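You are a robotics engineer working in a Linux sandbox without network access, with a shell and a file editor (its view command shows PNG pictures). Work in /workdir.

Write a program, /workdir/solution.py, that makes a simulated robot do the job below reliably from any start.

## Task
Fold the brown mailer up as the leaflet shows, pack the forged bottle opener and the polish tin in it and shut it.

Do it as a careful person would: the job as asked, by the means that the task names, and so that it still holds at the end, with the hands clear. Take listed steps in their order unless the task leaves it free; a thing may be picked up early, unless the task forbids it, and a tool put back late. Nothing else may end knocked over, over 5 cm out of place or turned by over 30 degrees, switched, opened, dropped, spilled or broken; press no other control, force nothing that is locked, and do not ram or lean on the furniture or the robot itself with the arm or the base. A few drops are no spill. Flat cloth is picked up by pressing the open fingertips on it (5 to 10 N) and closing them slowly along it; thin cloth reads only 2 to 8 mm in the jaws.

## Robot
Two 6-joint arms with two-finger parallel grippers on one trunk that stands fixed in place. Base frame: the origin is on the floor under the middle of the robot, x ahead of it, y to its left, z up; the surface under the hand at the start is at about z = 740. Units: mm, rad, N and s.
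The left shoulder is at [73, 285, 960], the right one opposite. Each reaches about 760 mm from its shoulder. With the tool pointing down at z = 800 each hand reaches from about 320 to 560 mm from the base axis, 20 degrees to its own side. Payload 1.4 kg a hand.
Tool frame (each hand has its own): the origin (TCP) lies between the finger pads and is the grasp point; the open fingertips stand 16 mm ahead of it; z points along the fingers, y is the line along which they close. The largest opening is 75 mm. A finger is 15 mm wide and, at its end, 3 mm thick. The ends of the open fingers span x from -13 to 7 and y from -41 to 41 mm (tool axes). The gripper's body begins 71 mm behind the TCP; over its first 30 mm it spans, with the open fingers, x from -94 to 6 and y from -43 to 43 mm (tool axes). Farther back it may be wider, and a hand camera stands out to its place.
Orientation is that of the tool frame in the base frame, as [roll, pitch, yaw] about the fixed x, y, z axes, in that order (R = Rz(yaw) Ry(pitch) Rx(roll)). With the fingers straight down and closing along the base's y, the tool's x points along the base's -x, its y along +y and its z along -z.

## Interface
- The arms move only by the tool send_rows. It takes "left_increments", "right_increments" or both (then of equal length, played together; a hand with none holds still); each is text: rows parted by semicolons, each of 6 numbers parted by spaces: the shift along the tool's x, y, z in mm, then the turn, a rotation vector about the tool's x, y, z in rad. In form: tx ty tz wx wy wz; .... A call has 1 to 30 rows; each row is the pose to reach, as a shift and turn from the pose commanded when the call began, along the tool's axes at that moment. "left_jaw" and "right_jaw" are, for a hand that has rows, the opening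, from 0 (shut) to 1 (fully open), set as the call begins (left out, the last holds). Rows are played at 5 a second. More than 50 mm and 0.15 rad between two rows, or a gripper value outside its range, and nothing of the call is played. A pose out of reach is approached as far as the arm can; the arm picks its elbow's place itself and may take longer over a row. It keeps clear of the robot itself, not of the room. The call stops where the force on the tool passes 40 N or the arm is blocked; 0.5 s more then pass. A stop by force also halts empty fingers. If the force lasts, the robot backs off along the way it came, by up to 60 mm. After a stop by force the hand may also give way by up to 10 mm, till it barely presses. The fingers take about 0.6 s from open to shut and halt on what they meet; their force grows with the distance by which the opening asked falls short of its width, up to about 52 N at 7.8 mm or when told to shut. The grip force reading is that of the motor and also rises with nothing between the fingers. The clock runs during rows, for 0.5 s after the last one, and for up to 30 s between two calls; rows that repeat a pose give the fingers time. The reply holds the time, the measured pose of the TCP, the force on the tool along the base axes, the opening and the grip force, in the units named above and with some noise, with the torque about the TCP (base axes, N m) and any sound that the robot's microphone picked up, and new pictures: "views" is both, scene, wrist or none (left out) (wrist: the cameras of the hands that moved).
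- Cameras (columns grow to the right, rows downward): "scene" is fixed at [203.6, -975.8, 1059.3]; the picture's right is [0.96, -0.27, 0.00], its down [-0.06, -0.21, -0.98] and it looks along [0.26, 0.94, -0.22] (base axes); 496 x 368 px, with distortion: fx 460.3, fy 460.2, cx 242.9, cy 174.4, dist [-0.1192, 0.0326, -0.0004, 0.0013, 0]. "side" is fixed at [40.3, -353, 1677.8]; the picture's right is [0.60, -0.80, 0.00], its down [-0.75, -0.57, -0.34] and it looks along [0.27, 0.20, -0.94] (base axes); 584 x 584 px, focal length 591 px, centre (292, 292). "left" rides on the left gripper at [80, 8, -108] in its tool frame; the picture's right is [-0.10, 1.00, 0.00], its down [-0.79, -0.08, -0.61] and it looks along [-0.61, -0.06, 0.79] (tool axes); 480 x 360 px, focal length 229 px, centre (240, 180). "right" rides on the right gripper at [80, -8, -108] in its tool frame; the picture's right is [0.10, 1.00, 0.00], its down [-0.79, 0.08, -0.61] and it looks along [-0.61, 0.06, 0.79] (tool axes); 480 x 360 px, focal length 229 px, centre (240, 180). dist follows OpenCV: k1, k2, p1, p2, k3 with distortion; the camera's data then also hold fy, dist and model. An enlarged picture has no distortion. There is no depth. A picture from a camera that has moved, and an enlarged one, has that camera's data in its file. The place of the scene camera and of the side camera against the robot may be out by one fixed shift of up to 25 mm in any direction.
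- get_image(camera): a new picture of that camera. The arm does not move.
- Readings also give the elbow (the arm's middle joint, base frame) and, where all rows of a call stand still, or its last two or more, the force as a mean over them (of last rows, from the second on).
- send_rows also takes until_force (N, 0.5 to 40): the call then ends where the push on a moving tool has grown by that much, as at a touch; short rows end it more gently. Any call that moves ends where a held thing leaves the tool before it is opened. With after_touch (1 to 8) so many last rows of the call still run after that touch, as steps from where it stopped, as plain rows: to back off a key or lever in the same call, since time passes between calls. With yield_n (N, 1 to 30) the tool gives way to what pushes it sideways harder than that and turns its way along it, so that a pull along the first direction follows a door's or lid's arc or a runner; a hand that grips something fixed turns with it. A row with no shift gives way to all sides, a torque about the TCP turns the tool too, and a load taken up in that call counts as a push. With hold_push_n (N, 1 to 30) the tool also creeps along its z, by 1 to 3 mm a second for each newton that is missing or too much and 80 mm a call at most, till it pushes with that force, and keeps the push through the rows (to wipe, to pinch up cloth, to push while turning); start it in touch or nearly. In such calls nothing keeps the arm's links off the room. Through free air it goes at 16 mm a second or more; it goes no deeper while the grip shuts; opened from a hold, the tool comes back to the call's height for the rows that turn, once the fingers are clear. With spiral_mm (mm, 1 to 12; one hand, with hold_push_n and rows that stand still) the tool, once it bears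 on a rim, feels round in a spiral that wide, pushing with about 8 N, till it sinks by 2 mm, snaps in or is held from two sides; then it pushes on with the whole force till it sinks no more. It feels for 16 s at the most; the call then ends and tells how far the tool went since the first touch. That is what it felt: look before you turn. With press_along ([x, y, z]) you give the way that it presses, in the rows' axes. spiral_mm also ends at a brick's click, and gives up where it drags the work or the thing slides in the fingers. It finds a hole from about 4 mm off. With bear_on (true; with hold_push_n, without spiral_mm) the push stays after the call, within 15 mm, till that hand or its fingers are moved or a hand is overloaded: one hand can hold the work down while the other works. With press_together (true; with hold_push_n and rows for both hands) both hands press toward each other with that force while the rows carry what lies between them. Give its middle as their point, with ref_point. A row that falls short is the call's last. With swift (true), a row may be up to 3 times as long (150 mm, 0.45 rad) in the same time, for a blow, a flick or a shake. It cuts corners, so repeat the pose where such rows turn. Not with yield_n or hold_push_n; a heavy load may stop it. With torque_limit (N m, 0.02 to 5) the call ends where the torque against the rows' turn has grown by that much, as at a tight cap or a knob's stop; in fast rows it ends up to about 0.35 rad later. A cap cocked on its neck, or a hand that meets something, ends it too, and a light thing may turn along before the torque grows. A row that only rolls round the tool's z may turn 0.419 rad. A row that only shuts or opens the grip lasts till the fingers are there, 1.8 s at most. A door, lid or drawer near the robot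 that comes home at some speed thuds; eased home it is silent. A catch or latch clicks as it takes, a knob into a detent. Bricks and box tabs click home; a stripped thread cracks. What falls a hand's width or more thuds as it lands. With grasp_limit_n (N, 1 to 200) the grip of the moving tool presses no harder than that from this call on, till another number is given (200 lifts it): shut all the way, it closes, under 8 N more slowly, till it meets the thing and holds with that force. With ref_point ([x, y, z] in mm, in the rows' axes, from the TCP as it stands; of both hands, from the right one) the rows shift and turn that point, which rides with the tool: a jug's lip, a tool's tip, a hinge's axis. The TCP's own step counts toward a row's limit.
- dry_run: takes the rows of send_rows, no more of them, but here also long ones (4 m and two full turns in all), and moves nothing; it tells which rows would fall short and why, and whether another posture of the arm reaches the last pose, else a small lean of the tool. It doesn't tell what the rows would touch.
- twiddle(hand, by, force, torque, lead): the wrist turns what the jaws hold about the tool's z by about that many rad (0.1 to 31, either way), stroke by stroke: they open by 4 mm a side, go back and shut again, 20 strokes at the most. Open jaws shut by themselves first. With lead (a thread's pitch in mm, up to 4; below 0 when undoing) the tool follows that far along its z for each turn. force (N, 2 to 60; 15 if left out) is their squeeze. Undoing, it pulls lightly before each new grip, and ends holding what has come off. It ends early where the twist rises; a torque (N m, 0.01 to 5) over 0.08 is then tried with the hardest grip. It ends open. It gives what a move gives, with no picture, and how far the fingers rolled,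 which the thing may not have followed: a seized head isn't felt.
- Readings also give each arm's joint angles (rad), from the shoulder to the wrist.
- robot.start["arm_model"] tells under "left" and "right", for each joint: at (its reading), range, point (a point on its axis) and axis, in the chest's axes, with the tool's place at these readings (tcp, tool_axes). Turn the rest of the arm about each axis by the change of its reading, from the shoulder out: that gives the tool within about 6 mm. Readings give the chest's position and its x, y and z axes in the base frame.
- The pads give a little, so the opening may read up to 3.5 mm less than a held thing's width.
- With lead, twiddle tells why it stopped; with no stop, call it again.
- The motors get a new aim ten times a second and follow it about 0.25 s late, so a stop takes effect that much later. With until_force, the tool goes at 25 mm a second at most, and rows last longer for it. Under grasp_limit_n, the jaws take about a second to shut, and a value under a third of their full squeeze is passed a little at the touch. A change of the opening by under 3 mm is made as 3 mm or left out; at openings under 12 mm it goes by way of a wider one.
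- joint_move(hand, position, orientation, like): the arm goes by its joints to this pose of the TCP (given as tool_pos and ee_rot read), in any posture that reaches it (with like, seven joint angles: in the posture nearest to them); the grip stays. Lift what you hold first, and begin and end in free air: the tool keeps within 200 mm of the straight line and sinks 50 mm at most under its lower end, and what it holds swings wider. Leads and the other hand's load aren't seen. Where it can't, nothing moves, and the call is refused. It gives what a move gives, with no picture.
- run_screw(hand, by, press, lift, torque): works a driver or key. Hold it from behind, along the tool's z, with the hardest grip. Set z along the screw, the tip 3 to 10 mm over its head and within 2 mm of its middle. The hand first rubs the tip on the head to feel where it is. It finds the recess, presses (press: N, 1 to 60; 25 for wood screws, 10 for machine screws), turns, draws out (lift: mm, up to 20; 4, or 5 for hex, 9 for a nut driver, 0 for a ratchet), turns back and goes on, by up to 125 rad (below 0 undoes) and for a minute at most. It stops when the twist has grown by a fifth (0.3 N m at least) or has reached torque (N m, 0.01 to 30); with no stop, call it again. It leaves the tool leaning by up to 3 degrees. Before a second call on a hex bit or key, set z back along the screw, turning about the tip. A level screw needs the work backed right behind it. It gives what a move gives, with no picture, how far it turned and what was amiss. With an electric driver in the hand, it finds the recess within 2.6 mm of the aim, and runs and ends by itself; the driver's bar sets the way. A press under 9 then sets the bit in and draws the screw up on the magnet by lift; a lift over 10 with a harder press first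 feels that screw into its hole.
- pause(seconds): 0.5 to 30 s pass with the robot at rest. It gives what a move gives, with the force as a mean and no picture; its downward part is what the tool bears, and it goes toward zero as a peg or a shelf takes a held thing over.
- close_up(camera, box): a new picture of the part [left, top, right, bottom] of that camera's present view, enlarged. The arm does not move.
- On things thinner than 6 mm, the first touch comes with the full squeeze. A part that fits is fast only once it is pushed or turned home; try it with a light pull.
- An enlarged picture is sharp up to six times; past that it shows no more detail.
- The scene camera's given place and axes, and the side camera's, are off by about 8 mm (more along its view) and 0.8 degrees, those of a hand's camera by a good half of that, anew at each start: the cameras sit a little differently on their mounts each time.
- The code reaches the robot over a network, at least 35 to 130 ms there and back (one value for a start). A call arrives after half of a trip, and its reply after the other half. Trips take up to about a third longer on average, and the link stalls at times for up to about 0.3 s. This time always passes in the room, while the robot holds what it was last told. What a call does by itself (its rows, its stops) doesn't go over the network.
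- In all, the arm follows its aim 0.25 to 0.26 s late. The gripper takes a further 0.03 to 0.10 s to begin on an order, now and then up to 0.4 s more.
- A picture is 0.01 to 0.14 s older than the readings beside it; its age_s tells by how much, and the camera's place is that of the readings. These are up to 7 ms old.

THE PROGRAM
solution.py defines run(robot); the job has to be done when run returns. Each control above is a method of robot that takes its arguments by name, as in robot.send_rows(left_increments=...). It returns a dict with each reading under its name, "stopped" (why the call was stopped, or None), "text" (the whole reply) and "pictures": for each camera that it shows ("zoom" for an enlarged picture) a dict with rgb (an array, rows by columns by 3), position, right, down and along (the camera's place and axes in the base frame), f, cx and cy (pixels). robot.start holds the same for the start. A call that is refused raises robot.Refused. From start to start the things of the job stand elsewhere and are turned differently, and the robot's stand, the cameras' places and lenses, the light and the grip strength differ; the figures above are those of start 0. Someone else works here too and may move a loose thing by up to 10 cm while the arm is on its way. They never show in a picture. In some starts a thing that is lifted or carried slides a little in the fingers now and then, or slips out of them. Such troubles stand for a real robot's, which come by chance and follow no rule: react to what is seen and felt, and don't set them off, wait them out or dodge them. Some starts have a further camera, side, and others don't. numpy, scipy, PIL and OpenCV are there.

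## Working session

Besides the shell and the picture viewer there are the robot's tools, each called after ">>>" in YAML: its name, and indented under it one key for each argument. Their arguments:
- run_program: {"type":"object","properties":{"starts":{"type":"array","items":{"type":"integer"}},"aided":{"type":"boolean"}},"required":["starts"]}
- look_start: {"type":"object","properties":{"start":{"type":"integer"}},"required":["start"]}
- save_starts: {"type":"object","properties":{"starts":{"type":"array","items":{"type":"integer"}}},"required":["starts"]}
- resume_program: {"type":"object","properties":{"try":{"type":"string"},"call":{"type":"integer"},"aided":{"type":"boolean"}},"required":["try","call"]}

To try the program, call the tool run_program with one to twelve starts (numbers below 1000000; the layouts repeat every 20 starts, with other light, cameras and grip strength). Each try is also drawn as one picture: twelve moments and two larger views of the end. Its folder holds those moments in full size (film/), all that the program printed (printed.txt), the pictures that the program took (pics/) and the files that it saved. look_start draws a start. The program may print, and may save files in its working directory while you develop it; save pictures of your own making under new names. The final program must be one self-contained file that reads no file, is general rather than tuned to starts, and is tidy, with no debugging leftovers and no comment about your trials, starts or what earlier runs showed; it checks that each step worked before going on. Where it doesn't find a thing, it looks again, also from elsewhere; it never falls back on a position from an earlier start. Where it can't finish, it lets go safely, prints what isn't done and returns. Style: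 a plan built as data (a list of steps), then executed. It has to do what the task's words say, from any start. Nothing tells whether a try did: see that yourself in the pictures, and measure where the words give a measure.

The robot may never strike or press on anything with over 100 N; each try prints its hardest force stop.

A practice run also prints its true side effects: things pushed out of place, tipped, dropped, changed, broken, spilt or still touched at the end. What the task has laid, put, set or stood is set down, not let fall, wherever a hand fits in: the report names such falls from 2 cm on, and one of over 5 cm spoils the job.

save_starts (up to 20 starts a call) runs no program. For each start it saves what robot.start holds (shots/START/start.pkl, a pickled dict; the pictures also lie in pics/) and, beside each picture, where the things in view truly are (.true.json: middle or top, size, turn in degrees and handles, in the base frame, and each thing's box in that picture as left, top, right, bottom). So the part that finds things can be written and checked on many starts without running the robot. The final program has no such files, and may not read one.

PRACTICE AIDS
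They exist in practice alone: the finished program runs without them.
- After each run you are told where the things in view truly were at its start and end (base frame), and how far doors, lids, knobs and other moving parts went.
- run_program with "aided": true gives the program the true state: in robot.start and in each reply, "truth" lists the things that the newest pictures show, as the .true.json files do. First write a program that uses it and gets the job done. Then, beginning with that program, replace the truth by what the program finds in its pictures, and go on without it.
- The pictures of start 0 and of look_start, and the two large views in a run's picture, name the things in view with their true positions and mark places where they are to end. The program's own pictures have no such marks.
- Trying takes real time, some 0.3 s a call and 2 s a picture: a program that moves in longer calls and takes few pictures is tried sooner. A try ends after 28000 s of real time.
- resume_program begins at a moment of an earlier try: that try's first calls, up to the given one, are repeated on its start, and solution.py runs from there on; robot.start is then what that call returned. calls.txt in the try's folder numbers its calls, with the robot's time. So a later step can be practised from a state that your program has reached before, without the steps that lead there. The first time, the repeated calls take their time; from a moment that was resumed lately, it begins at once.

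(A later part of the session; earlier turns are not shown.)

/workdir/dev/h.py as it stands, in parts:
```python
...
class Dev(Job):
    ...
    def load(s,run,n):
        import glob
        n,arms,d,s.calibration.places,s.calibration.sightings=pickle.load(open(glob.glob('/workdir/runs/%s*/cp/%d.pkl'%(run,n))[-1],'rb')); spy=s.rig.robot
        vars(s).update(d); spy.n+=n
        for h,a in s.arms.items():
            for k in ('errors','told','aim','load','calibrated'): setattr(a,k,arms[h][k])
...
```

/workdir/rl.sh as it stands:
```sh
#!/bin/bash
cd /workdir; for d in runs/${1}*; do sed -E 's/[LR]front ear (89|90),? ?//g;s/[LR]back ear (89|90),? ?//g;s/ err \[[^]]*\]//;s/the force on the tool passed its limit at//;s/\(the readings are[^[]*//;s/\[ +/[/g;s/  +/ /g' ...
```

```bash
cd /workdir && cat src/d_rig.py src/e_goals.py && cat dev/h.py | head -150
```

```text
# ---------------------------------------------------------------- the robot

class Arm:
    """One arm: what it reads, what it was told, and how the true arm differs from its readings."""

    SAG = np.array([0, 0.03, 0.13, 0.4, 0.6, 0.6])
    STIFFNESS = np.array([240, 280, 240, 20, 15, 13.0])
    # Expected sizes: camera mount (6), joint offsets in degrees (6), further sag in degrees per N m (6), foot (6).
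    SPREAD = np.array([5, 5, 5, 1.5, 1.5, 1.5, 1, 1, 1, 4, 2, 2, 0.01, 0.03, 0.05, 0.12, 0.3, 0.5, 12, 12, 8, 3, 3, 0.1])

    def __init__(self, hand):
        self.hand = hand
        self.errors, self.calibrated = np.zeros(24), False
        self.q = self.read = self.told = self.aim = self.width = self.force = None
        self.load, self.rests, self.trim = NO_PUSH, 0, 0.0

    def let_be(self):
        """After a stop, the command is about what the arm reads."""
        self.told, self.aim, self.load, self.rests = self.read, self.q, NO_PUSH, 0

    def hang_free(self):
        """In free air the arm is where it was told but for friction, which keeps the record of its command true."""
        self.rests, self.trim = min(self.rests + 1, 12), 0.0
        self.told = between(self.told, self.read, 1 / self.rests)
        self.aim = ik(self.hand, self.told, self.q)[0]

    def update(self, reply):
        h = self.hand
        self.read = pose(Rotation.from_euler('xyz', reply[h + '_ee_rot']).as_matrix(), reply[h + '_tool_pos'])
        self.q = np.delete(reply[h + '_joint angles'], 2)
        self.width = reply[h + '_width']
        self.force = np.array(reply.get(h + '_mean force', reply[h + '_contact_force']))

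    def bend(self, torques, errors):
        return np.radians(errors[6:12] + (self.SAG + errors[12:18]) * torques)

    def foot(self, errors):
        at = shift(60, 300 * SIDE[self.hand], 920)
        return at @ nudge(errors[18:]) @ inv(at)

    def tool(self, q=None, errors=None, torques=None):
        """True pose of the tool at these readings."""
        q = self.q if q is None else q
        errors = self.errors if errors is None else errors
        torques = gravity_torques(self.hand, q) if torques is None else torques
        return self.foot(errors) @ fk(self.hand, q + self.bend(torques, errors))

    def camera(self, q=None, errors=None, torques=None):
        errors = self.errors if errors is None else errors
        return self.tool(q, errors, torques) @ camera_mount(self.hand) @ nudge(errors[:6])

    def joints_for(self, T, near=None):
        """The readings at which the tool truly is at T, or None."""
        near = self.q if near is None else near
        true, short = ik(self.hand, inv(self.foot(self.errors)) @ T, near, limited=False)
        q = true - self.bend(gravity_torques(self.hand, true), self.errors)
        return q if short < 0.3 and joint_room(q) > 0.015 else None

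    def levers(self, q):
        """Joint torques in N m for each newton at the fingertips."""
        frames, axes, points = chain(self.hand, q)
        return np.cross(axes, apply(frames[-1] @ TOOL_ZERO, (0, 0, TIP)) - points) / 1000

    def straining(self, q, load):
        """The command under which the soft arm stays at q while its fingertips push with this force."""
        return q + (1 / self.STIFFNESS + np.radians(self.SAG)) * (self.levers(q) @ load)

    def strain(self):
        return self.STIFFNESS * (ik(self.hand, self.told, self.q)[0] - self.q)

    def push(self):
        """The force with which the fingertips push, from how far the joints trail their command."""
        weights = np.array([0.2, 0.2, 0.2, 1, 1, 1])
        return np.linalg.lstsq(self.levers(self.q) * weights[:, None], self.strain() * weights, rcond=None)[0]

    def fingertip(self):
        torques = gravity_torques(self.hand, self.q) - self.levers(self.q) @ self.push()
        return apply(self.tool(torques=torques), (0, 0, TIP))

    def lag(self):
        """How far the fingertips are from their goal."""
        return apply(self.tool(self.aim), (0, 0, TIP)) - self.fingertip()


class Rig:
    """Moves the two arms by true poses and takes pictures."""

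    def __init__(self, robot):
        self.robot = robot
        self.arms = {hand: Arm(hand) for hand in HANDS}
        self.clicks = 0
        self.take(robot.start)
        for arm in self.arms.values():
            arm.let_be()

    def take(self, reply):
        self.reply = reply
        self.clicks += reply['text'].count('click')
        for arm in self.arms.values():
            arm.update(reply)
        return reply

    def views(self):
        """The hand cameras' pictures of the last reply."""
        pictures = self.reply.get('pictures') or {}
        return [View(self.arms[h], pictures[h]) for h in HANDS if h in pictures]

    def wait(self, seconds):
        self.take(self.robot.pause(seconds=seconds))

    def still_jaws(self, *hands):
        """Waits till these hands' fingers have come to rest."""
        for _ in range(6):
            before = [self.arms[hand].width for hand in hands]
            self.wait(0.5)
            if np.allclose(before, [self.arms[hand].width for hand in hands], atol=0.6):
                return

    def line(self, hand, goals, step=25.0, turn=6.0):
        """Rows that take the tool on straight lines through these goals: true poses, or poses with a push."""
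        arm = self.arms[hand]
        q, load = arm.aim, arm.load
        rows, last = [], arm.tool(q)
        for goal in goals:
            T, push = goal if isinstance(goal, tuple) else (goal, NO_PUSH)
            T = shift(z=arm.trim) @ T
            move = inv(last) @ T
            change = np.linalg.norm(push - load)
            far, angle = np.linalg.norm(move[:3, 3]), np.degrees(np.linalg.norm(logr(move[:3, :3])))
            n = max(1, int(0.99 + max(far / step, angle / turn, change / 5, (angle + change) / 8, (far + 5 * change) / 46)))
            for s in np.arange(1, n + 1) / n:
                q = arm.joints_for(between(last, T, s), q)
                if q is None:
                    raise Failed(f'the {hand} hand does not reach {T[:3, 3].round()}')
                rows.append((q, load + (push - load) * s))
            last, load = T, push
        return rows

    def swing(self, hand, goals):
        """Rows that take the arm through these postures."""
        rows, last = [], self.arms[hand].aim
        for q in goals:
            fine = [fk(hand, last + (q - last) * s) for s in np.linspace(0, 1, 9)]
            moves = [inv(a) @ b for a, b in zip(fine, fine[1:])]
            n = int(8 * max(max(np.linalg.norm(m[:3, 3]) / 36, np.linalg.norm(logr(m[:3, :3])) / 0.12) for m in moves)) + 1
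            rows += [(last + (q - last) * (i + 1) / n, np.zeros(3)) for i in range(n)]
            last = q
        return rows

    def play(self, rows, jaws=None, rest=1, look=False, **options):
        """Plays rows for one hand or both."""
        n = max(map(len, rows.values())) + rest
        rows = {h: r + r[-1:] * (n - len(r)) for h, r in rows.items()}
        slips = 0
        while n > 0:
            call, loaded = dict(options), {h: (a.aim, a.load) for h, a in self.arms.items() if a.load.any()}
            for hand in rows:
                arm, part = self.arms[hand], rows[hand][:30]
                poses = [fk(hand, arm.straining(*row)) for row in part]
                call[hand + '_increments'] = '; '.join(
                    '%.3f %.3f %.3f %.5f %.5f %.5f' % (*T[:3, 3], *logr(T[:3, :3])) for T in inv(arm.told) @ poses)
                if jaws and hand in jaws:
                    call[hand + '_jaw'] = min(1.0, jaws[hand] / 75)
                arm.told, (arm.aim, arm.load) = poses[-1], part[-1]
            if look and n <= 30:
                call['views'] = 'wrist'
            reply = self.take(self.robot.send_rows(**call))
            trouble = reply['stopped'] or re.search('.*out of reach.*', reply['text'])
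            if not trouble:
                rows, n = {h: r[30:] for h, r in rows.items()}, n - 30
                continue
            for hand, arm in self.arms.items():
                if hand in rows or reply['stopped']:
                    arm.let_be()
            slips += 1
            if 'left the tool' not in str(trouble) or slips > 2:
                raise Failed(reply['stopped'] or trouble[0])
            # Card that springs off the fingers ends the call and unloads both arms: load them again and go on.
            done = int(re.search(r'row (\d+)', trouble)[1]) - 1
            rows = {h: r[done:] for h, r in {**{h: [row] * n for h, row in loaded.items()}, **rows}.items()}
            rows = {h: [(r[0][0], r[0][1] * s) for s in (0.25, 0.5, 0.75)] + r for h, r in rows.items()}
            n += 3 - done

    def move(self, goals, jaws=None, step=25.0, turn=6.0, **options):
        self.play({h: self.line(h, g, step, turn) for h, g in goals.items()}, jaws, **options)

    def fly(self, goals, jaws=None, **options):
        """Moves by the joints, through free air."""
        postures = {h: self.arms[h].joints_for(T) for h, T in goals.items()}
        for hand, q in postures.items():
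            if q is None:
                raise Failed(f'the {hand} hand does not reach {goals[hand][:3, 3].round()}')
        self.play({h: self.swing(h, [q]) for h, q in postures.items()}, jaws, **options)
        for hand in goals:
            self.arms[hand].hang_free()

    def bear(self, goals, *newtons, **options):
        """Presses down at these poses, harder and harder. Till the next flight, goals shift by the height felt."""
        for force in newtons:
            self.move({h: [(T, -force * UP)] for h, T in goals.items()}, step=6, rest=2, **options)
            self.feel(*goals)

    def feel(self, *hands):
        for hand in hands:
            self.arms[hand].trim -= self.arms[hand].lag()[2]


class Calibration:
    """Finds each arm's errors from its camera's views of the flat blank."""

    def __init__(self, arms):
        self.arms = arms
        self.places = []
        self.sightings = []

    def add(self, view, camera, weight):
        self.sightings.append((view.hand, view.q, gravity_torques(view.hand, view.q), len(self.places) - 1,
                               inv(camera), weight))

    def misfits(self, hand, errors, places):
        arm, blanks = self.arms[hand], [inv(on_table(*p)) for p in places]
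        return [weight @ twist(seen @ blanks[k] @ arm.camera(q, errors, torques))
                for h, q, torques, k, seen, weight in self.sightings if h == hand]

    def solve(self):
        """Gauss-Newton steps on both arms' errors and the blank's places; views that fit badly count less."""
        for _ in range(4):
            x = np.r_[self.arms['left'].errors, self.arms['right'].errors, np.ravel(self.places)]
            spread = np.r_[Arm.SPREAD, Arm.SPREAD, np.full(len(x) - 48, 1e3)]
            A, b = [np.diag(1 / spread)], [np.r_[-x[:48] / spread[:48], np.zeros(len(x) - 48)]]
            for i, hand in enumerate(HANDS):
                def misfit(y):
                    return np.ravel(self.misfits(hand, y[24 * i:24 * i + 24], y[48:].reshape(-1, 3)))
                r = misfit(x)
                J = np.zeros((len(r), len(x)))
                for k in [*range(24 * i, 24 * i + 24), *range(48, len(x))]:
                    J[:, k] = (misfit(x + 0.01 * np.eye(len(x))[k]) - r) / 0.01
                size = np.linalg.norm(r.reshape(-1, 6), axis=1)
                trust = np.repeat(1 / np.sqrt(1 + (size / max(6, 2 * np.median(np.r_[size, 0]))) ** 2), 6)
                A.append(J * trust[:, None])
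                b.append(-r * trust)
            x += np.linalg.lstsq(np.vstack(A), np.concatenate(b), rcond=None)[0]
            self.arms['left'].errors, self.arms['right'].errors = x[:24], x[24:48]
            self.places = list(x[48:].reshape(-1, 3))


# ---------------------------------------------------------------- goals for the fingers
# A goal is a tool pose and the force with which the fingertips push there, both in the mailer's frame.
# Goals are written for work on the left side and are mirrored for the right.

MIRROR_U, MIRROR_Y = np.diag([-1.0, 1, 1, 1]), np.diag([1.0, -1, 1, 1])


def pointing(along, camera):
    """Tool axes with the fingers along one direction and the camera toward another."""
    z = unit(along)
    x = unit(camera - z * (z @ camera))
    return np.array([x, np.cross(z, x), z]).T


def lean(du, dv, camera):
    """The wrist leans by du degrees toward +u and dv toward +v; the camera stands at that bearing from +u."""
    return pointing((-np.tan(np.radians(du)), -np.tan(np.radians(dv)), -1), np.array([cosd(camera), sind(camera), 0]))


def slant(tilt, toward, camera):
    """The wrist leans by tilt degrees toward one bearing; the camera stands at another."""
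    return pointing(-rz(toward) @ (sind(tilt), 0, cosd(tilt)), np.array([cosd(camera), sind(camera), 0]))


def at(R, place, push=NO_PUSH, aside=0.0):
    """The middle between the fingertips, or a point that far aside of it along the jaws, at this place."""
    return pose(R, np.asarray(place, float) - R @ (0, aside, TIP)), np.asarray(push, float)


def tip(R, place, push=NO_PUSH, width=0.0, aside=0.0):
    """Like at, but the height is that of the fingers' lowest corner."""
    low = 6.7 * abs(R[2, 0]) + (width / 2 + 2.4) * abs(R[2, 1]) + aside * R[2, 1]
    return at(R, np.asarray(place, float) + low * UP, push, aside)


def moved(goal, by):
    return shift(*by) @ goal[0], NO_PUSH


def backed(goal, distance):
    return goal[0] @ shift(z=-distance), NO_PUSH


def outward(deg):
    """Direction of a left side flap that has been raised by this angle."""
    return np.array([-cosd(deg), 0, sind(deg)])


def side_flap(outer, rim, inner, r, v=0.0, off=0.0):
    """A point r along the left inner wall and off its middle plane, toward the face that lay on the table."""
    total = outer + rim + inner
    return ((-FLOOR_U, v, CARD / 2) + WALL_H * outward(outer) + (INNER_U - RIM_U) * outward(outer + rim)
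            + r * outward(total) + off * outward(total - 90))


class Hold:
    """Shut fingers that press the card onto the table."""

    def __init__(self, R, u, v, newtons=20, w=CARD):
        self.R, self.u, self.v, self.w, self.newtons = R, u, v, w, newtons

    def over(self, height):
        return tip(self.R, (self.u, self.v, self.w + height))

    def clear(self):
        return moved(backed(self.over(15), 70), (0, 0, 25))

    def on(self, against=NO_PUSH, newtons=None):
        return self.over(0)[0], -np.asarray(against) * (1, 1, 0) - (newtons or self.newtons) * UP


import pickle, os, time
np.set_printoptions(suppress=True,precision=1,linewidth=170)
def say(*a):
    with open('say.txt','a') as f: print(*a,file=f)
class Spy:
    def __init__(s,robot): s._r=robot; s.start=robot.start; s.Refused=robot.Refused; s.log=[('start',{},robot.start,'')]; s.n=0; s.tag=''; s.truth={}; s.looks=[]
    def __getattr__(s,name):
        f=getattr(s._r,name)
        def g(**k):
            s.n+=1
            r=f(**k); s.log.append((name,k,r,s.tag))
            if r.get('pictures'): s.truth.update(truths(r))
            if r.get('stopped') or 'out of reach' in r['text']: say('  !!',s.n,(r.get('stopped') or '')[:90],[x for x in r['text'].split('\n') if 'reach' in x])
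            for x in r['text'].split('\n'):
                if 'heard' in x: say('  ~~',s.n,x)
            return r
        return g
    def save(s): pickle.dump(s.log,open('log.pkl','wb')); pickle.dump(s.looks,open('looks.pkl','wb'))
def plain(k):
    k=k.replace('brown mailer ','').replace('wall top','rim').replace(' wall','').replace('lid wing','wing').replace(' flap','')
    return {'brown mailer':'box','polish tin':'tin','forged bottle opener':'opener'}.get(k,k)
def truths(r):
    T={plain(t['name']):t for t in r.get('truth') or []}; m=T.get('box')
    def pitch(k):
        a=rz(-m['yaw'])@T[k]['axis']*(1 if 'left' in k else -1); return np.degrees(np.arctan2(a[2],a[1]))
    if m and m['tilt']<2:
        for h in HANDS:
            if 'front' not in T and h+' front ear' in T: T['front']={'now':-pitch(h+' front ear')}
            if 'back' not in T and h+' back ear' in T: T['back']={'now':pitch(h+' back ear')}
        for h in HANDS:
            if 'lid' not in T and h+' wing' in T and 'back' in T: T['lid']={'now':wrap(pitch(h+' wing')-T['back']['now'])}
    return T
def truth_line(T):
    m=T.get('box')
    return (str([int(c) for c in m['centre']])+' %g %g | '%(m['yaw'],m['tilt']) if m else '')+', '.join('%s %.0f'%(k.replace('left ','L').replace('right ','R'),t['now']) for k,t in sorted(T.items()) if 'now' in t and abs(t['now'])>1.5)
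PIV={'front':(0,-56.4),'back':(0,56.4),'left outer':(-98.2,0),'right outer':(98.2,0)}
def truth_place(T):
    m=T.get('box')
    if not m: return None
    P=[((0,0),m['centre'][:2])]+[(p,T[k]['pivot'][:2]) for k,p in PIV.items() if 'pivot' in T.get(k,'')]
    return least_squares(lambda x:np.r_[np.ravel([apply(on_table(*x),(*p,0))[:2]-q for p,q in P]),x[2]-m['yaw']],[*m['centre'][:2],m['yaw']]).x
def zoom(spy,cams,cam,pt,size):
    p=cams[cam]; d=np.array(pt,float)-p['position']; z=d@p['along']
    x=p['f']*(d@p['right'])/z+p['cx'];y=p['f']*(d@p['down'])/z+p['cy'];w=p['f']*size/z/2
    H,W=p['rgb'].shape[:2]
    return spy.close_up(camera=cam,box=[int(max(0,x-w)),int(max(0,y-w*H/W)),int(min(W,x+w)),int(min(H,y+w*H/W))])
class Dev(Job):
    notes=False; side='left'; mock=False; label=''; off=None; stop=None; most=999; seen=None
    def note(s,tag,pt=(0,30,50),size=480,cam='scene'):
        if s.mock or not s.notes or (s.notes is not True and not any(n in s.label for n in s.notes)): return
        spy=s.rig.robot; spy.tag=s.label+' '+tag; r=zoom(spy,s.cams,cam,apply(s.box,pt),size)
        say('  ',tag,*['%s%s%s%.0f'%(h[0],s.felt('left',h)[0].round().astype(int),(-s.box[:3,:3].T@s.arms[h].force).round().astype(int),s.arms[h].width) for h in HANDS if s.felt('left',h)[0][2]<190],truth_line(truths(r)))
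    def look(s,loose=()):
        if s.mock: return s.stand_by(*HANDS)
        spy=s.rig.robot; spy.tag=s.label+' look'; spy.truth={}; s.seen=None
        spy.looks.append((len(spy.log),s.box,dict(s.angles),set(s.locked),loose,{h:a.errors for h,a in s.arms.items()}))
        s.seen=Job.look(s,loose); return s.seen
    def begin(s,step):
        s.most-=1
        if s.most<0 or s.stop and s.stop in step.name: raise KeyboardInterrupt
        s.label=step.action.__name__+''.join(' '+str(x)[0] for x in step.args); s.rig.robot.tag=s.label; s.seen=None; s.t0=time.time()
    def trouble(s,step,e):
        import traceback; say('  TROUBLE',s.label,s.rig.robot.n,str(e)[:110],[f'{f.name}:{f.lineno}' for f in traceback.extract_tb(e.__traceback__)][1:-2]); s.note('failed')
    def end(s,step):
        if s.mock: return
        spy=s.rig.robot; T=spy.truth; p=truth_place(T); out=[]
        if s.seen:
            if p is not None and s.off is None: s.off=s.box@inv(on_table(*p)); out+=['off',place_of(s.box)-p]
            out+=['%.2f'%s.seen.share,place_of(s.box).round()]
            if p is not None: out+=['err',place_of(s.box)-place_of(s.off@on_table(*p))]
            out+=['%s %.0f/%.0f'%(k.replace('left ','L').replace('right ','R'),s.angles[k],T[k]['now'] if k in T else np.nan) for k in HINGES if (k in (step.hinges or ()) and k not in s.locked) or (k in T and abs(T[k]['now']-s.angles[k])>6)]
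        for k in step.args:
            if k in s.things and k in T: out+=[k,place_of(s.things[k]).round(),'true',T[k]['centre'],T[k]['yaw'],T[k]['tilt']]
        say('OK ' if step.done(s) else 'NOT',s.label,'#%d'%s.attempt,'n=%d'%spy.n,'t=%d'%s.rig.reply['t'],*out)
        d={k:v for k,v in vars(s).items() if k not in('rig','arms','calibration','mock','notes','seen','stop','most')}
        os.makedirs('cp',exist_ok=True); pickle.dump((spy.n,{h:vars(a) for h,a in s.arms.items()},d,s.calibration.places,s.calibration.sightings),open('cp/%d.pkl'%spy.n,'wb'))
    def load(s,run,n):
        import glob
        n,arms,d,s.calibration.places,s.calibration.sightings=pickle.load(open(glob.glob('/workdir/runs/%s*/cp/%d.pkl'%(run,n))[-1],'rb')); spy=s.rig.robot
        vars(s).update(d); spy.n+=n
        for h,a in s.arms.items():
            for k in ('errors','told','aim','load','calibrated'): setattr(a,k,arms[h][k])
    def pick(s,names):
        import glob
        def off(x):
            run,n=x.split(':')[:2]; a=pickle.load(open(glob.glob('/workdir/runs/%s/cp/%s.pkl'%(run,n))[-1],'rb'))[1]
            return sum(np.abs(a[h]['q']-s.arms[h].q).sum() for h in HANDS)
        x=min(names,key=off); run,n,*step=x.split(':'); s.load(run,int(n)); say('resumed',x,'%.4f'%off(x))
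        if step: s.at=next(i for i,p in enumerate(build_plan()) if step[0].replace('_',' ') in p.name)
def begin(robot):
    spy=Spy(robot)
    if 'left_joint angles' not in spy.start: spy.start=spy.pause(seconds=.5)
    job=Dev(spy); job.mock=hasattr(type(robot),'is_mock')
    job.cams={k:{**v,'rgb':v['rgb'][...,0]*0} for k,v in (robot.start.get('pictures') or {}).items() if k in('scene','side')}
    if job.mock: robot.job=job
    return job
def run(robot):
    job=begin(robot); t0=time.time()
    try: main(job); say('DONE')
    except Failed as e: say('FAILED',e); job.let_go()
    except KeyboardInterrupt: say('STOPPED')
    finally: say('real %d s'%(time.time()-t0),truth_line(job.rig.robot.truth)); job.rig.robot.save()
```

```bash
cd /workdir && cat rr.sh; ./rr.sh 091_start9 60 2>&1 | cut -c1-220 | head -70; cat sheet.py; ls runs/091_start9 | head
```

```text
#!/bin/bash
# roll digest
./rl.sh "$1" 's/l\[-[23][0-9] [^]]*\]\[[^]]*\][0-9]+ //;s/\[[-0-9]+, [-0-9]+, 74[0-9]\] [-0-9]+ [01] \|//;s/[LR](front|back) ear [0-9]+,? ?//g;s/Linner [0-9]+, Louter (89|90), Lrim [0-9]+, (Rinner [0-9]+, Router)/\2/;s/back (89|90), //' | head -${2:-60}
OK calibrate #0 n=7 t=21 off [-1.2 0.2 -0.1] 0.92 [348. 1. -55.]
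OK locate o #0 n=9 t=26 opener [559. -404. 111.] true [564.0, -407.0, 750.0] -67.0 0
OK locate t #0 n=10 t=29 tin [275. 336. -23.] true [275.0, 334.0, 750.0] 74.0 0
NOT park o #0 n=25 t=52
OK locate o #0 n=28 t=59 opener [385. -380. 110.] true [391.0, -379.0, 750.0] -69.0 0
 lag [6. -3. 1. 5. -2. -11.] [-23. -9. -0. -9. -2. -4.]
 lag [1. 0. 1. 5. -2. -10.] [-16. -4. 1. -10. -2. -6.]
 lag [1. 1. 1. 5. -2. -12.] [-12. -0. 0. -9. -2. -4.]
 lag [5. -1. 1. 6. -3. -12.] [-16. -0. -0. -10. -1. -4.]
 lag [4. -2. 2. 7. -3. -14.] [-15. -1. 0. -9. -2. -5.]
 lag [2. 1. 1. 6. -3. -12.] [-15. -0. 0. -10. -2. -5.]
NOT bring_home #0 n=41 t=81 0.90 [313. -7. -85.]
 lag [6. 2. 1. 5. 4. -13.] [-15. -0. 0. -7. 2. -6.]
 lag [3. -0. 1. 5. 4. -12.] [-4. -3. 0. -8. 2. -4.]
 lag [4. -1. 1. 6. 4. -13.] [-4. -3. 0. -8. 1. -6.]
OK bring_home #1 n=51 t=96 0.89 [306. -1. -89.]
OK calibrate #0 n=61 t=131 0.89 [305. -2. -89.]
OK lift_side_flap l #0 n=76 t=162 0.89 [305. -2. -88.] Lrim 0/1 Linner 25/27
OK crease_rim l #0 n=97 t=205 0.84 [304. -15. -88.] Lrim 49/28 Linner -4/26
OK lift_side_flap r #0 n=112 t=235 0.86 [304. -11. -89.] Lrim 53/28 Linner -1/26 Rrim -1/1 Rinner 23/24
OK crease_rim r #0 n=133 t=278 0.80 [306. 0. -89.] Lrim 55/27 Linner 2/26 Rrim 34/29 Rinner 16/24
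OK lift_back_ear l #0 n=148 t=308 0.82 [305. 1. -90.] /30 Lrim 53/27 Linner 1/26 Rrim 36/29 Rinner 17/24
OK crease_back_ear l #0 n=162 t=343 0.83 [307. 1. -90.] /92 Lrim 52/27 Linner 3/26 Rrim 38/29 Rinner 17/24
OK lift_back_ear r #0 n=177 t=372 0.83 [307. 0. -90.] Lrim 51/27 Linner 3/26 /22 Rrim 39/29 Rinner 16/24
OK crease_back_ear r #0 n=191 t=408 0.84 [308. -1. -90.] Lrim 50/27 Linner 3/26 /91 Rrim 40/29 Rinner 16/24
OK raise_back #0 n=204 t=447 0.73 [392. -1. -90.] back 44/43 Lrim 50/27 Linner 4/26 Rrim 41/29 Rinner 14/24
OK crease_front #0 n=225 t=511 0.77 [379. -12. -92.] front 84/82 back 38/37 Lrim 48/27 Linner 3/26 Rrim 42/29 Rinner 13/24
OK crease_front_ear l #0 n=244 t=561 0.71 [379. -10. -92.] /95 Lrim 52/27 Linner 6/26 Rrim 42/29 Rinner 12/24
OK crease_front_ear r #0 n=262 t=612 0.73 [378. -11. -92.] Lrim 50/27 Linner 7/26 /95 Rrim 43/29 Rinner 12/24
 up r[90 31 35][1 0 -6]2  back 88, front 83, Rinner 24, Rrim 29
 held r[87 31 36][-1 -1 -11]2  front 83, Rinner 24, Rrim 29
 80 l[-77 -5 78][2 1 -1]0 r[87 31 35][-2 -1 -9]2  front 83, Louter 3, Rinner 24, Rrim 29
 over l[-87 -10 40][0 0 -1]44 r[87 31 35][-1 -1 -9]2  front 83, Linner 28, Louter 3, Lrim 28, Rinner 24, Rrim 29
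 45 l[-73 -9 25][0 0 -1]35 r[87 31 35][-1 0 -10]2  front 83, Linner 28, Louter 3, Lrim 28, Rinner 24, Rrim 29
 65 l[-75 -6 17][0 0 -2]32 r[87 31 35][-1 -1 -9]2  front 83, Linner 28, Louter 3, Lrim 28, Rinner 24, Rrim 29
 pinched l[-89 -6 15][-1 0 0]2 r[88 31 36][-2 -1 -9]2  front 84, Linner 28, Louter 3, Lrim 28, Rinner 24, Rrim 29
 eased l[-96 -10 12][0 1 -1]10 r[88 31 36][-1 -1 -9]2  front 83, Linner 28, Louter 3, Lrim 28, Rinner 24, Rrim 29
 down l[-98 -12 7][0 1 -1]10 r[88 31 36][-2 -1 -10]2  front 83, Linner 28, Louter 3, Lrim 28, Rinner 24, Rrim 29
 45 l[-73 -8 27][1 2 0]35 r[88 31 36][-2 -1 -9]2  front 82, Linner 28, Louter 3, Lrim 28, Rinner 24, Rrim 29
 65 l[-74 -5 15][0 0 -2]32 r[88 31 36][-2 0 -9]2  front 82, Linner 28, Louter 3, Lrim 28, Rinner 24, Rrim 29
 pinched l[-88 -3 15][-2 -2 0]2 r[88 31 36][-2 -1 -9]2  front 82, Linner 28, Louter 3, Lrim 28, Rinner 24, Rrim 29
 eased l[-97 -12 10][0 0 1]8 r[88 31 36][-2 -1 -9]2  front 82, Linner 28, Louter 3, Lrim 28, Rinner 24, Rrim 29
 down l[-98 -12 7][1 2 -2]8 r[88 31 36][-2 -1 -9]2  front 82, Linner 28, Louter 2, Lrim 28, Rinner 24, Rrim 29
NOT roll_first_side #0 n=306 t=672 0.75 [373. -15. -91.] back 45/45 Louter 4/2 Lrim 48/28 Linner -1/28 Rrim 44/29 Rinner 12/24
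 up r[90 31 34][0 -1 -3]2  back 88, front 82, Rinner 24, Rrim 29
 held r[87 32 35][-2 -1 -10]2  front 82, Rinner 24, Rrim 29
 80 l[-80 -5 81][2 1 0]0 r[87 32 36][-2 -1 -11]2  back 91, front 82, Louter 4, Rinner 24, Rrim 29
 over l[-87 -10 43][2 -1 -1]44 r[87 32 36][-2 -1 -9]2  back 91, front 82, Linner 28, Louter 4, Lrim 28, Rinner 24, Rrim 29
 45 l[-74 -8 26][1 1 -1]35 r[86 32 36][-2 -2 -10]2  back 91, front 82, Linner 28, Louter 4, Lrim 28, Rinner 24, Rrim 29
 65 l[-76 -5 16][0 1 -2]32 r[86 32 36][-3 -1 -10]2  back 91, front 82, Linner 28, Louter 4, Lrim 28, Rinner 24, Rrim 29
 pinched l[-90 -7 13][-3 -1 0]2 r[89 31 34][-2 0 -10]2  back 91, front 84, Linner 28, Louter 4, Lrim 28, Rinner 24, Rrim 29
 eased l[-96 -10 11][-1 -1 1]8 r[89 31 34][-2 0 -10]2  back 91, front 83, Linner 28, Louter 4, Lrim 28, Rinner 24, Rrim 29
 down l[-97 -12 7][1 2 -2]8 r[89 31 34][-2 0 -9]2  back 91, front 83, Linner 28, Louter 3, Lrim 28, Rinner 24, Rrim 29
 45 l[-74 -8 26][1 2 0]35 r[89 31 34][-1 0 -9]2  back 91, front 82, Linner 28, Louter 2, Lrim 28, Rinner 24, Rrim 29
 65 l[-74 -5 16][-1 0 -1]32 r[89 31 34][-2 -1 -10]2  back 91, front 82, Linner 28, Louter 2, Lrim 28, Rinner 24, Rrim 29
 pinched l[-88 -4 15][-2 -2 0]2 r[89 31 34][-2 -1 -9]2  back 91, front 81, Linner 28, Louter 2, Lrim 28, Rinner 24, Rrim 29
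 eased l[-96 -11 11][-2 -1 1]8 r[89 31 34][-2 -1 -10]2  back 91, front 81, Linner 28, Louter 2, Lrim 28, Rinner 24, Rrim 29
 down l[-98 -12 7][-1 1 0]8 r[89 31 34][-2 0 -9]2  back 91, front 81, Linner 28, Louter 2, Lrim 28, Rinner 24, Rrim 29
FAILED the mailer is not to be seen
real 1327 s [343, -65, 781] -91 44 | back 44, front 79, Linner 28, Louter 2, Lrim 28, Rinner 24, Rrim 29
import sys,pickle,glob,cv2,numpy as np
def sheet(run,cols=4,sel=None,w=470,cams=None):
    d=sorted(glob.glob('/workdir/runs/%s*'%run))[-1]; L=pickle.load(open(d+'/log.pkl','rb')); ims=[]
    for i,(n,k,r,tag) in enumerate(L):
        if i==0: continue
        for c,p in (r.get('pictures') or {}).items():
            if cams and c not in cams: continue
            im=p['rgb'][:,:,::-1].astype('f4'); im=np.clip(im*125/im.mean()*.85,0,255).astype('u1'); s=w/im.shape[1]; im=cv2.resize(im,None,fx=s,fy=s,interpolation=cv2.INTER_AREA)
            H=int(w*.75); o=np.zeros((H,w,3),'u1'); a=max(0,(im.shape[0]-H)//2); im=im[a:a+H]; o[:im.shape[0],:im.shape[1]]=im[:,:w]
            cv2.putText(o,'%d %s'%(len(ims),tag),(3,14),0,.5,(0,255,255),1); ims.append(o)
    print(d,len(ims))
    if sel: ims=[ims[i] for i in sel if -len(ims)<=i<len(ims)]
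    while len(ims)%cols: ims.append(ims[0]*0)
    cv2.imwrite('/workdir/w/o.png',np.vstack([np.hstack(ims[i:i+cols]) for i in range(0,len(ims),cols)]))
if __name__=='__main__':
    a=sys.argv; sheet(a[1],int(a[2]) if len(a)>2 else 4,list(eval(a[3])) if len(a)>3 and a[3] else None,int(a[4]) if len(a)>4 else 400,a[5].split(',') if len(a)>5 else None)
calls.txt
cp
film
film.png
log.pkl
looks.pkl
pics
printed.txt
say.txt
solution.py
```

```bash
cd /workdir && python3 sheet.py 091_start9 3 'range(0,200)' 400 zoom; python3 - <<'E'
import pickle
L=pickle.load(open('/workdir/runs/091_start9/log.pkl','rb'))
z=[(i,t) for i,(n,k,r,t) in enumerate(L) if 'zoom' in (r.get('pictures') or {})]
print(z[:12])
E
python3 sheet.py 091_start9 3 'range(0,6)' 520 zoom
```

```text
/workdir/runs/091_start9 28
[(268, 'roll_first_side up'), (270, 'roll_first_side held'), (274, 'roll_first_side 80'), (277, 'roll_first_side over'), (279, 'roll_first_side 45'), (281, 'roll_first_side 65'), (283, 'roll_first_side pinched'), (285, 'roll_first_side eased'), (287, 'roll_first_side down'), (290, 'roll_first_side 45'), (292, 'roll_first_side 65'), (294, 'roll_first_side pinched')]
/workdir/runs/091_start9 28
```

View /workdir/w/o.png

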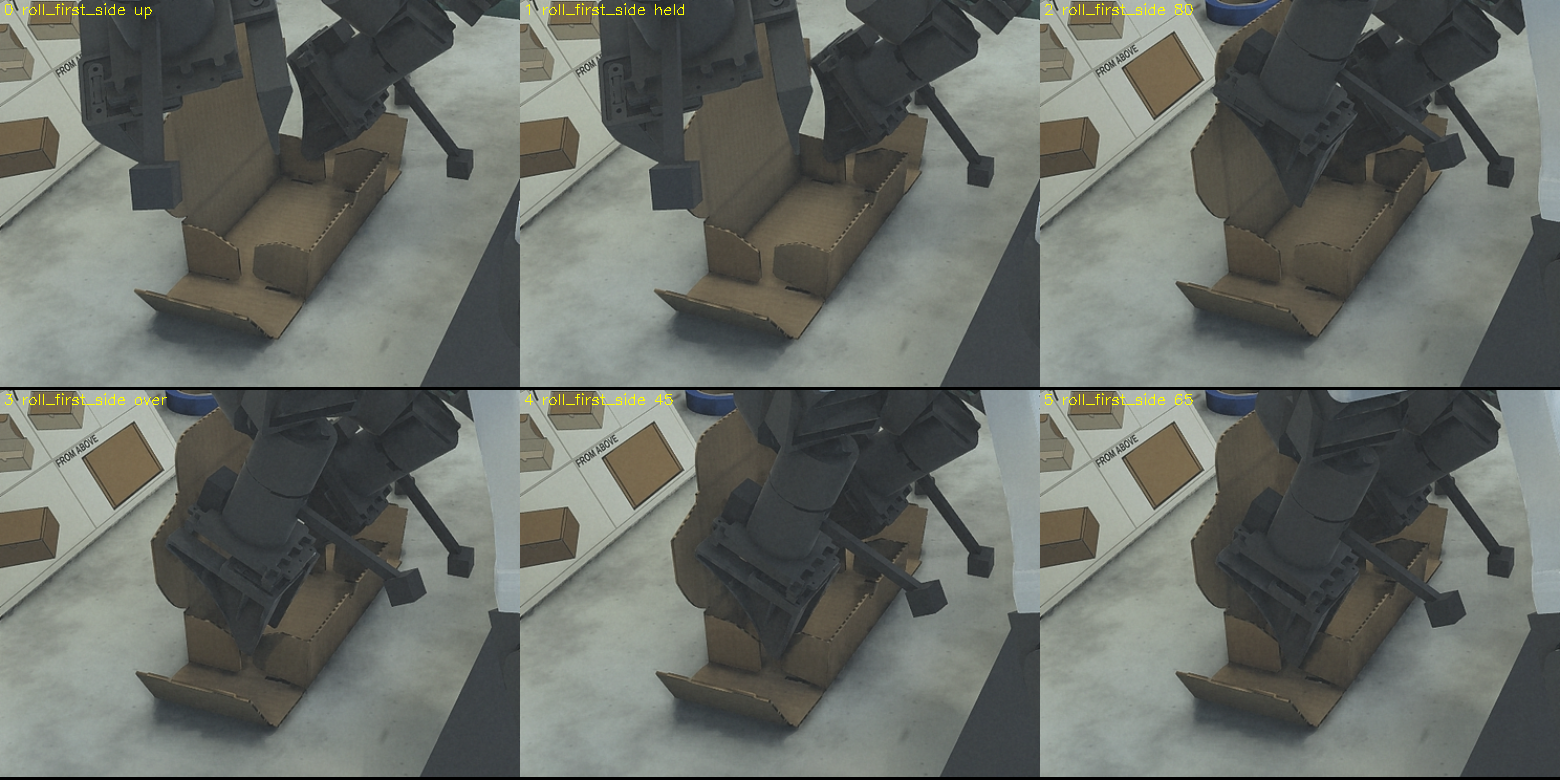

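```bash
cd /workdir && cat src/b_blank.py src/c_wtrack.py
```

```text
# ---------------------------------------------------------------- the mailer
# Its frame lies on the table under the middle of the floor panel: u to the right, v toward the lid, w up.

CARD = 3.0
FLOOR_U, FLOOR_V, WALL_H = 98.2, 56.4, 53.0
EAR_U, RIM_U, INNER_U, SIDE_END = 94.8, 151.2, 158.0, 208.5
LID_V, TUCK_V, TUCK_END, WING_U = 109.4, 219.0, 265.2, 87.0
SLOTS = [(u * 91.6, v * 29.5) for u in (-1, 1) for v in (-1, 1)]


def mirrored(half):
    return half + [(-u, v) for u, v in reversed(half)]


def build_panels():
    """name: (parent, point on the hinge, hinge axis, outline when flat)."""
    ear = [(EAR_U, 59.6), (143.7, 59.8), (147.3, 63.5), (147.3, 90.3), (122, 105), (EAR_U, 106.8)]
    wing = [(WING_U, 111.5), (94.3, 113.4), (99, 116), (107, 122.3), (116, 133.2), (124.7, 147.8),
            (130.6, 157.6), (130.6, 196), (WING_U, 212)]
    inner = [(INNER_U, -53), (SIDE_END, -50.4), (SIDE_END, -41), (211, -39), (211, -21), (SIDE_END, -19)]
    inner += [(u, -v) for u, v in reversed(inner)]
    front = [(0, -98.2), (4, -99), (7.5, -101), (10, -104.3), (11.5, -109), (EAR_U, -109), (EAR_U, -FLOOR_V)]
    tuck = [(82, TUCK_V), (82, 244), (80.3, 251.4), (76, 258.3), (68.7, 263.2), (60.4, TUCK_END)]
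    panels = {
        'floor': (None, (0, 0), (1, 0), mirrored([(FLOOR_U, -FLOOR_V), (FLOOR_U, FLOOR_V)])),
        'front': ('floor', (0, -FLOOR_V), (-1, 0), mirrored(front)[:-1]),
        'back': ('floor', (0, FLOOR_V), (1, 0), mirrored([(EAR_U, FLOOR_V), (EAR_U, LID_V)])),
        'lid': ('back', (0, LID_V), (1, 0), mirrored([(WING_U, LID_V), (WING_U, TUCK_V)])),
        'tuck': ('lid', (0, TUCK_V), (1, 0), mirrored(tuck))}
    for hand in HANDS:
        s = -SIDE[hand]
        for name, parent, u0, outline in (
                ('front ear', 'front', EAR_U, [(u, -v) for u, v in ear]),
                ('back ear', 'back', EAR_U, ear),
                ('wing', 'lid', WING_U, wing),
                ('outer', 'floor', FLOOR_U, [(FLOOR_U, -57.7), (RIM_U, -57.7), (RIM_U, 57.7), (FLOOR_U, 57.7)]),
                ('rim', hand + ' outer', RIM_U, [(RIM_U, -53.3), (INNER_U, -53), (INNER_U, 53), (RIM_U, 53.3)]),
                ('inner', hand + ' rim', INNER_U, inner)):
            panels[hand + ' ' + name] = (parent, (s * u0, 0), (0, -s), [(s * u, v) for u, v in outline])
    return panels


PANELS = build_panels()


def panel_frames(angles):
    """For each panel, the motion from its flat place to where these fold angles put it."""
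    frames = {}
    for name, (parent, point, axis, _) in PANELS.items():
        R, p = rod((*axis, 0), np.radians(angles.get(name, 0.0))), np.array([*point, CARD / 2])
        frames[name] = (frames[parent] if parent else np.eye(4)) @ pose(R, p - R @ p)
    return frames


def inside(outline, u, v):
    """Which of the points lie within the outline."""
    hit = np.zeros(np.shape(u), bool)
    for (u0, v0), (u1, v1) in zip(outline, outline[1:] + outline[:1]):
        if v0 != v1:
            hit ^= ((v0 > v) != (v1 > v)) & (u < u0 + (v - v0) * (u1 - u0) / (v1 - v0))
    return hit


def on_blank(u, v):
    return np.any([inside(panel[3], u, v) for panel in PANELS.values()], axis=0)


def edge_samples(outline, step):
    """Points along an outline, with their outward normals."""
    corners = np.array(outline, float)
    ends = np.roll(corners, -1, axis=0)
    turn = np.sign(np.sum(corners[:, 0] * ends[:, 1] - corners[:, 1] * ends[:, 0]))
    points, normals = [], []
    for a, b in zip(corners, ends):
        length = np.linalg.norm(b - a)
        if length > 4.5:
            t, n = (b - a) / length, max(1, int((length - 3) / step))
            points += [a + t * (1.5 + (i + 0.5) / n * (length - 3)) for i in range(n)]
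            normals += [turn * np.array([t[1], -t[0]])] * n
    return np.array(points), np.array(normals)


def slot_outline(u, v):
    return [(u - 2.4, v - 11.6), (u + 2.4, v - 11.6), (u + 2.4, v + 11.6), (u - 2.4, v + 11.6)]


def flat_edges():
    """Where the flat blank borders on the table."""
    points, normals = (np.vstack(a) for a in zip(*(edge_samples(p[3], 4) for p in PANELS.values())))
    free = ~on_blank(*(points + 2 * normals).T) & ~on_blank(*(points + 6 * normals).T)
    points, normals = [points[free]], [normals[free]]
    for slot in SLOTS:
        p, n = edge_samples(slot_outline(*slot), 4)
        points.append(p)
        normals.append(-n)
    return (np.pad(np.vstack(a), ((0, 0), (0, 1))) for a in (points, normals))


FLAT_POINTS, FLAT_NORMALS = flat_edges()


# ---------------------------------------------------------------- following the mailer

HINGES = list(PANELS)[1:]
MAP_U, MAP_V = np.meshgrid(np.arange(-215.0, 216), np.arange(-115.0, 271), indexing='ij')
PANEL_MAP = np.max([inside(panel[3], MAP_U, MAP_V) * (k + 1) for k, panel in enumerate(PANELS.values())], axis=0) - 1
EDGES = np.array([(k, *point, CARD / 2, *normal, 0) for k, panel in enumerate(PANELS.values())
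                  for point, normal in zip(*edge_samples(panel[3], 6))])
EDGE_PANEL = EDGES[:, 0].astype(int)


def stacked_frames(angles):
    return np.array(list(panel_frames(angles).values()))


def carried(frames, points):
    return np.einsum('nij,nj->ni', frames[:, :3, :3], points) + frames[:, :3, 3]


def first_hit(frames, eye, points):
    """How far along the ray from the eye to each point the nearest card lies: 1 at the point, inf for none."""
    eyes = np.einsum('kji,kj->ki', frames[:, :3, :3], eye - frames[:, :3, 3])[:, None]
    rays = (points - eye) @ frames[:, :3, :3]
    t = (CARD / 2 - eyes[..., 2]) / (rays[..., 2] + 1e-9)
    u, v = (np.clip(eyes[..., i] + t * rays[..., i] - grid[0, 0] + 0.5, 0, grid.shape[i] - 1).astype(int)
            for i, grid in enumerate((MAP_U, MAP_V)))
    return np.where((PANEL_MAP[u, v] == np.arange(len(frames))[:, None]) & (t > 0), t, np.inf).min(0)


class Contours:
    """The edges that a camera should see of the mailer: against the room (outer) or against other card."""

    def __init__(self, view, camera, frames):
        own, eye = frames[EDGE_PANEL], camera[:3, 3]
        points, normals, faces = carried(own, EDGES[:, 1:4]), np.einsum('nij,nj->ni', own[:, :3, :3], EDGES[:, 4:]), own[:, :3, 2]
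        along, far = np.cross(faces, normals), np.linalg.norm(points - eye, axis=1)
        out = np.cross(along, points - eye)
        out *= (np.sign((out * normals).sum(1)) / (np.linalg.norm(out, axis=1) + 1e-9))[:, None]
        lift = CARD / 2 * np.sign((out * faces).sum(1))[:, None]
        edge = points + lift * faces
        probe = edge + out * (far / 110)[:, None]
        beyond = (first_hit(frames, eye, probe) - 1) * (np.abs(((probe - eye) * faces).sum(1)) + 1e-9)
        before = (first_hit(frames, eye, points - normals) - 1) * far
        xy, depth = view.project(camera, edge)
        across = view.project(camera, edge + along)[0] - xy
        length = np.linalg.norm(across, axis=1) + 1e-9
        across = across[:, ::-1] * (1, -1) / length[:, None]
        across *= np.sign(((view.project(camera, edge + out)[0] - xy) * across).sum(1))[:, None]
        keep = (beyond > 7) & (before > -2) & (depth > 30) & np.isfinite(sample(view.brown, xy[None]))[0]
        self.view, self.panel, self.flat = view, EDGE_PANEL[keep], (EDGES[:, 1:4] + lift * UP)[keep]
        self.points, self.xy, self.across = edge[keep], xy[keep], across[keep]
        self.outer, self.weight = np.isinf(beyond[keep]), np.minimum(1.5 * length[keep], 1)

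    def contrast(self, offsets):
        """How much each edge shows, 1 being plainly, when it is shifted outward by these numbers of pixels."""
        if not len(self.xy):
            return np.zeros((0, len(offsets)))

        def sides(image, apart):
            return (sample(image, self.xy[:, None] + (offsets + s)[None, :, None] * self.across[:, None]) for s in (-apart, apart))

        (red_in, red_out), (light_in, light_out) = sides(self.view.red, 1.25), sides(self.view.light, 1.25)
        level = np.nan_to_num(light_in + light_out, nan=400).mean(1, keepdims=True) / 2
        change = np.hypot((red_in - red_out) / 0.06, (light_in - light_out) / 0.18) / level
        browner = np.subtract(*sides(self.view.brown, 3)) / 0.05
        return np.nan_to_num(change * np.where(self.outer[:, None], np.clip(browner, -0.3, 1), 1))

    def score(self):
        return self.weight @ (np.clip(self.contrast(np.array([-1.0, 0, 1])).max(1), -0.5, 1) - 0.5)

    def match(self, reach):
        """For each edge, how far out it shows best, and whether it shows at all."""
        offsets = np.arange(-reach - 1.5, reach + 1.51, 0.5)
        contrast = self.contrast(offsets)
        best = 3 + (np.minimum(contrast, 1 + 0.2 * contrast) * (1 - 0.3 * np.abs(offsets) / reach))[:, 3:-3].argmax(1)
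        near = np.take_along_axis(contrast, best[:, None] + np.arange(-3, 4), 1)
        weights = np.maximum(near - 0.6 * near[:, 3:4], 0)
        found = (near[:, 3] > 0.55) & (near[:, 3] >= near[:, ::6].max(1))
        return offsets[best] + weights @ np.arange(-1.5, 1.6, 0.5) / (weights.sum(1) + 1e-9), found


class Sighting:
    """The mailer's place and fold angles, fitted to some views from a first guess."""

    def __init__(self, views, cameras, box, angles, locked):
        self.views, self.cameras, self.box, self.angles, self.locked = views, cameras, box, dict(angles), locked
        self.expected = dict(angles)
        self.share, self.shown = 0.0, {}

    def contours(self, angles=None):
        frames = stacked_frames(angles or self.angles)
        return [Contours(view, inv(self.box) @ camera, frames) for view, camera in zip(self.views, self.cameras)]

    def search_place(self, far, turn):
        """Tries places within that far and turn of the guess."""
        step = far / 12
        x, y = (a.ravel() for a in np.meshgrid(*[np.linspace(-far, far, 25)] * 2))
        shifts, yaws = np.c_[x, y, 0 * x][:, None], np.linspace(-turn, turn, 13)
        scores = np.zeros((len(yaws), len(x))) - 0.01 * np.hypot(x, y) - 0.03 * np.abs(yaws)[:, None]
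        for c, camera in zip(self.contours(), self.cameras):
            points, across = c.points[c.outer][::2], 0.5 * max(step, 4) * c.across[c.outer][::2]
            for i, yaw in enumerate(yaws if len(points) else ()):
                xy = np.clip(c.view.project(inv(self.box) @ camera, points @ rz(yaw).T + shifts)[0], -99, 9999)
                drop = np.nan_to_num(sample(c.view.brown, xy - across) - sample(c.view.brown, xy + across))
                scores[i] += np.clip(drop / 0.08, -1, 1).sum(1)
        i, k = np.unravel_index(scores.argmax(), scores.shape)
        self.box = self.box @ pose(rz(yaws[i]), shifts[k, 0])

    def search_hinge(self, name):
        def score(deg):
            contours = self.contours({**self.angles, name: deg})
            return sum(c.score() for c in contours) - 0.03 * abs(deg - self.expected[name])
        most = 136 if name.endswith(('ear', 'wing', 'tuck')) else 101
        self.angles[name] = max([self.angles[name], *np.arange(-44.0 if 'front ear' in name else -4.0, most, 4)], key=score)

    def refine(self, loose=(), reaches=(5, 4, 3, 2, 2)):
        """Gauss-Newton steps on the place, the angles and small corrections of the cameras."""
        play = [0.01 if name in self.locked else 15 if name in loose else 2 for name in HINGES]
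        spread = np.r_[50, 50, 50, play, [1.5, 1.5, 1.5, 1, 1, 1] * len(self.views)]
        n, x, cameras = 3 + len(HINGES), np.zeros(len(spread)), self.cameras
        box, first = self.box, np.array([self.angles[name] for name in HINGES])

        def state(x):
            return (box @ nudge([x[0], x[1], 0, 0, 0, x[2]]), dict(zip(HINGES, first + x[3:n])),
                    [camera @ nudge(y) for camera, y in zip(cameras, x[n:].reshape(-1, 6))])

        def shifts(x, contours):
            box, angles, cameras = state(x)
            frames = box @ stacked_frames(angles)
            return np.concatenate([((c.view.project(camera, carried(frames[c.panel], c.flat))[0] - c.xy) * c.across).sum(1)
                                   for c, camera in zip(contours, cameras)])

        for reach in reaches:
            contours = self.contours()
            offset, found = (np.concatenate(a) for a in zip(*(c.match(reach) for c in contours)))
            outer, weight = (np.concatenate([getattr(c, key) for c in contours]) for key in ('outer', 'weight'))
            J = np.array([shifts(x + 0.1 * e, contours) / 0.1 for e in np.eye(len(x))]).T
            step = np.zeros(len(x))
            for _ in range(5):
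                trust = found * weight * np.where(outer, 1, 0.5) / (1 + ((offset - J @ step) / (reach / 3)) ** 2)
                step = np.linalg.solve(J.T * trust @ J + np.diag(spread ** -2.0), J.T @ (trust * offset) - x / spread ** 2)
            x += step
            self.box, self.angles, self.cameras = state(x)
        self.cameras = cameras
        good, panel = found & (np.abs(offset - J @ step) < 1.2), np.concatenate([c.panel for c in contours])
        self.share = (weight * good)[outer].sum() / (weight[outer].sum() + 10)
        self.shown = {name: ((weight * good)[panel == k].sum(), weight[panel == k].sum()) for k, name in enumerate(PANELS)}

    def doubtful(self):
        """The hinges whose panels should show in the views but do not."""
        return [name for name in HINGES if name not in self.locked and self.shown[name][0] < 0.5 * self.shown[name][1] - 2]

    def fit(self, loose, far):
        if far:
            self.search_place(120, 30)
        self.search_place(24, 9)
        loose = [name for name in loose if name not in self.locked]
        for _ in range(2):
            self.refine(loose, (6, 4, 3))
            loose += [name for name in self.doubtful() if name not in loose and self.share > 0.5]
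            for name in sorted(loose, key=HINGES.index):
                self.search_hinge(name)
        self.refine(loose)
        return self
```

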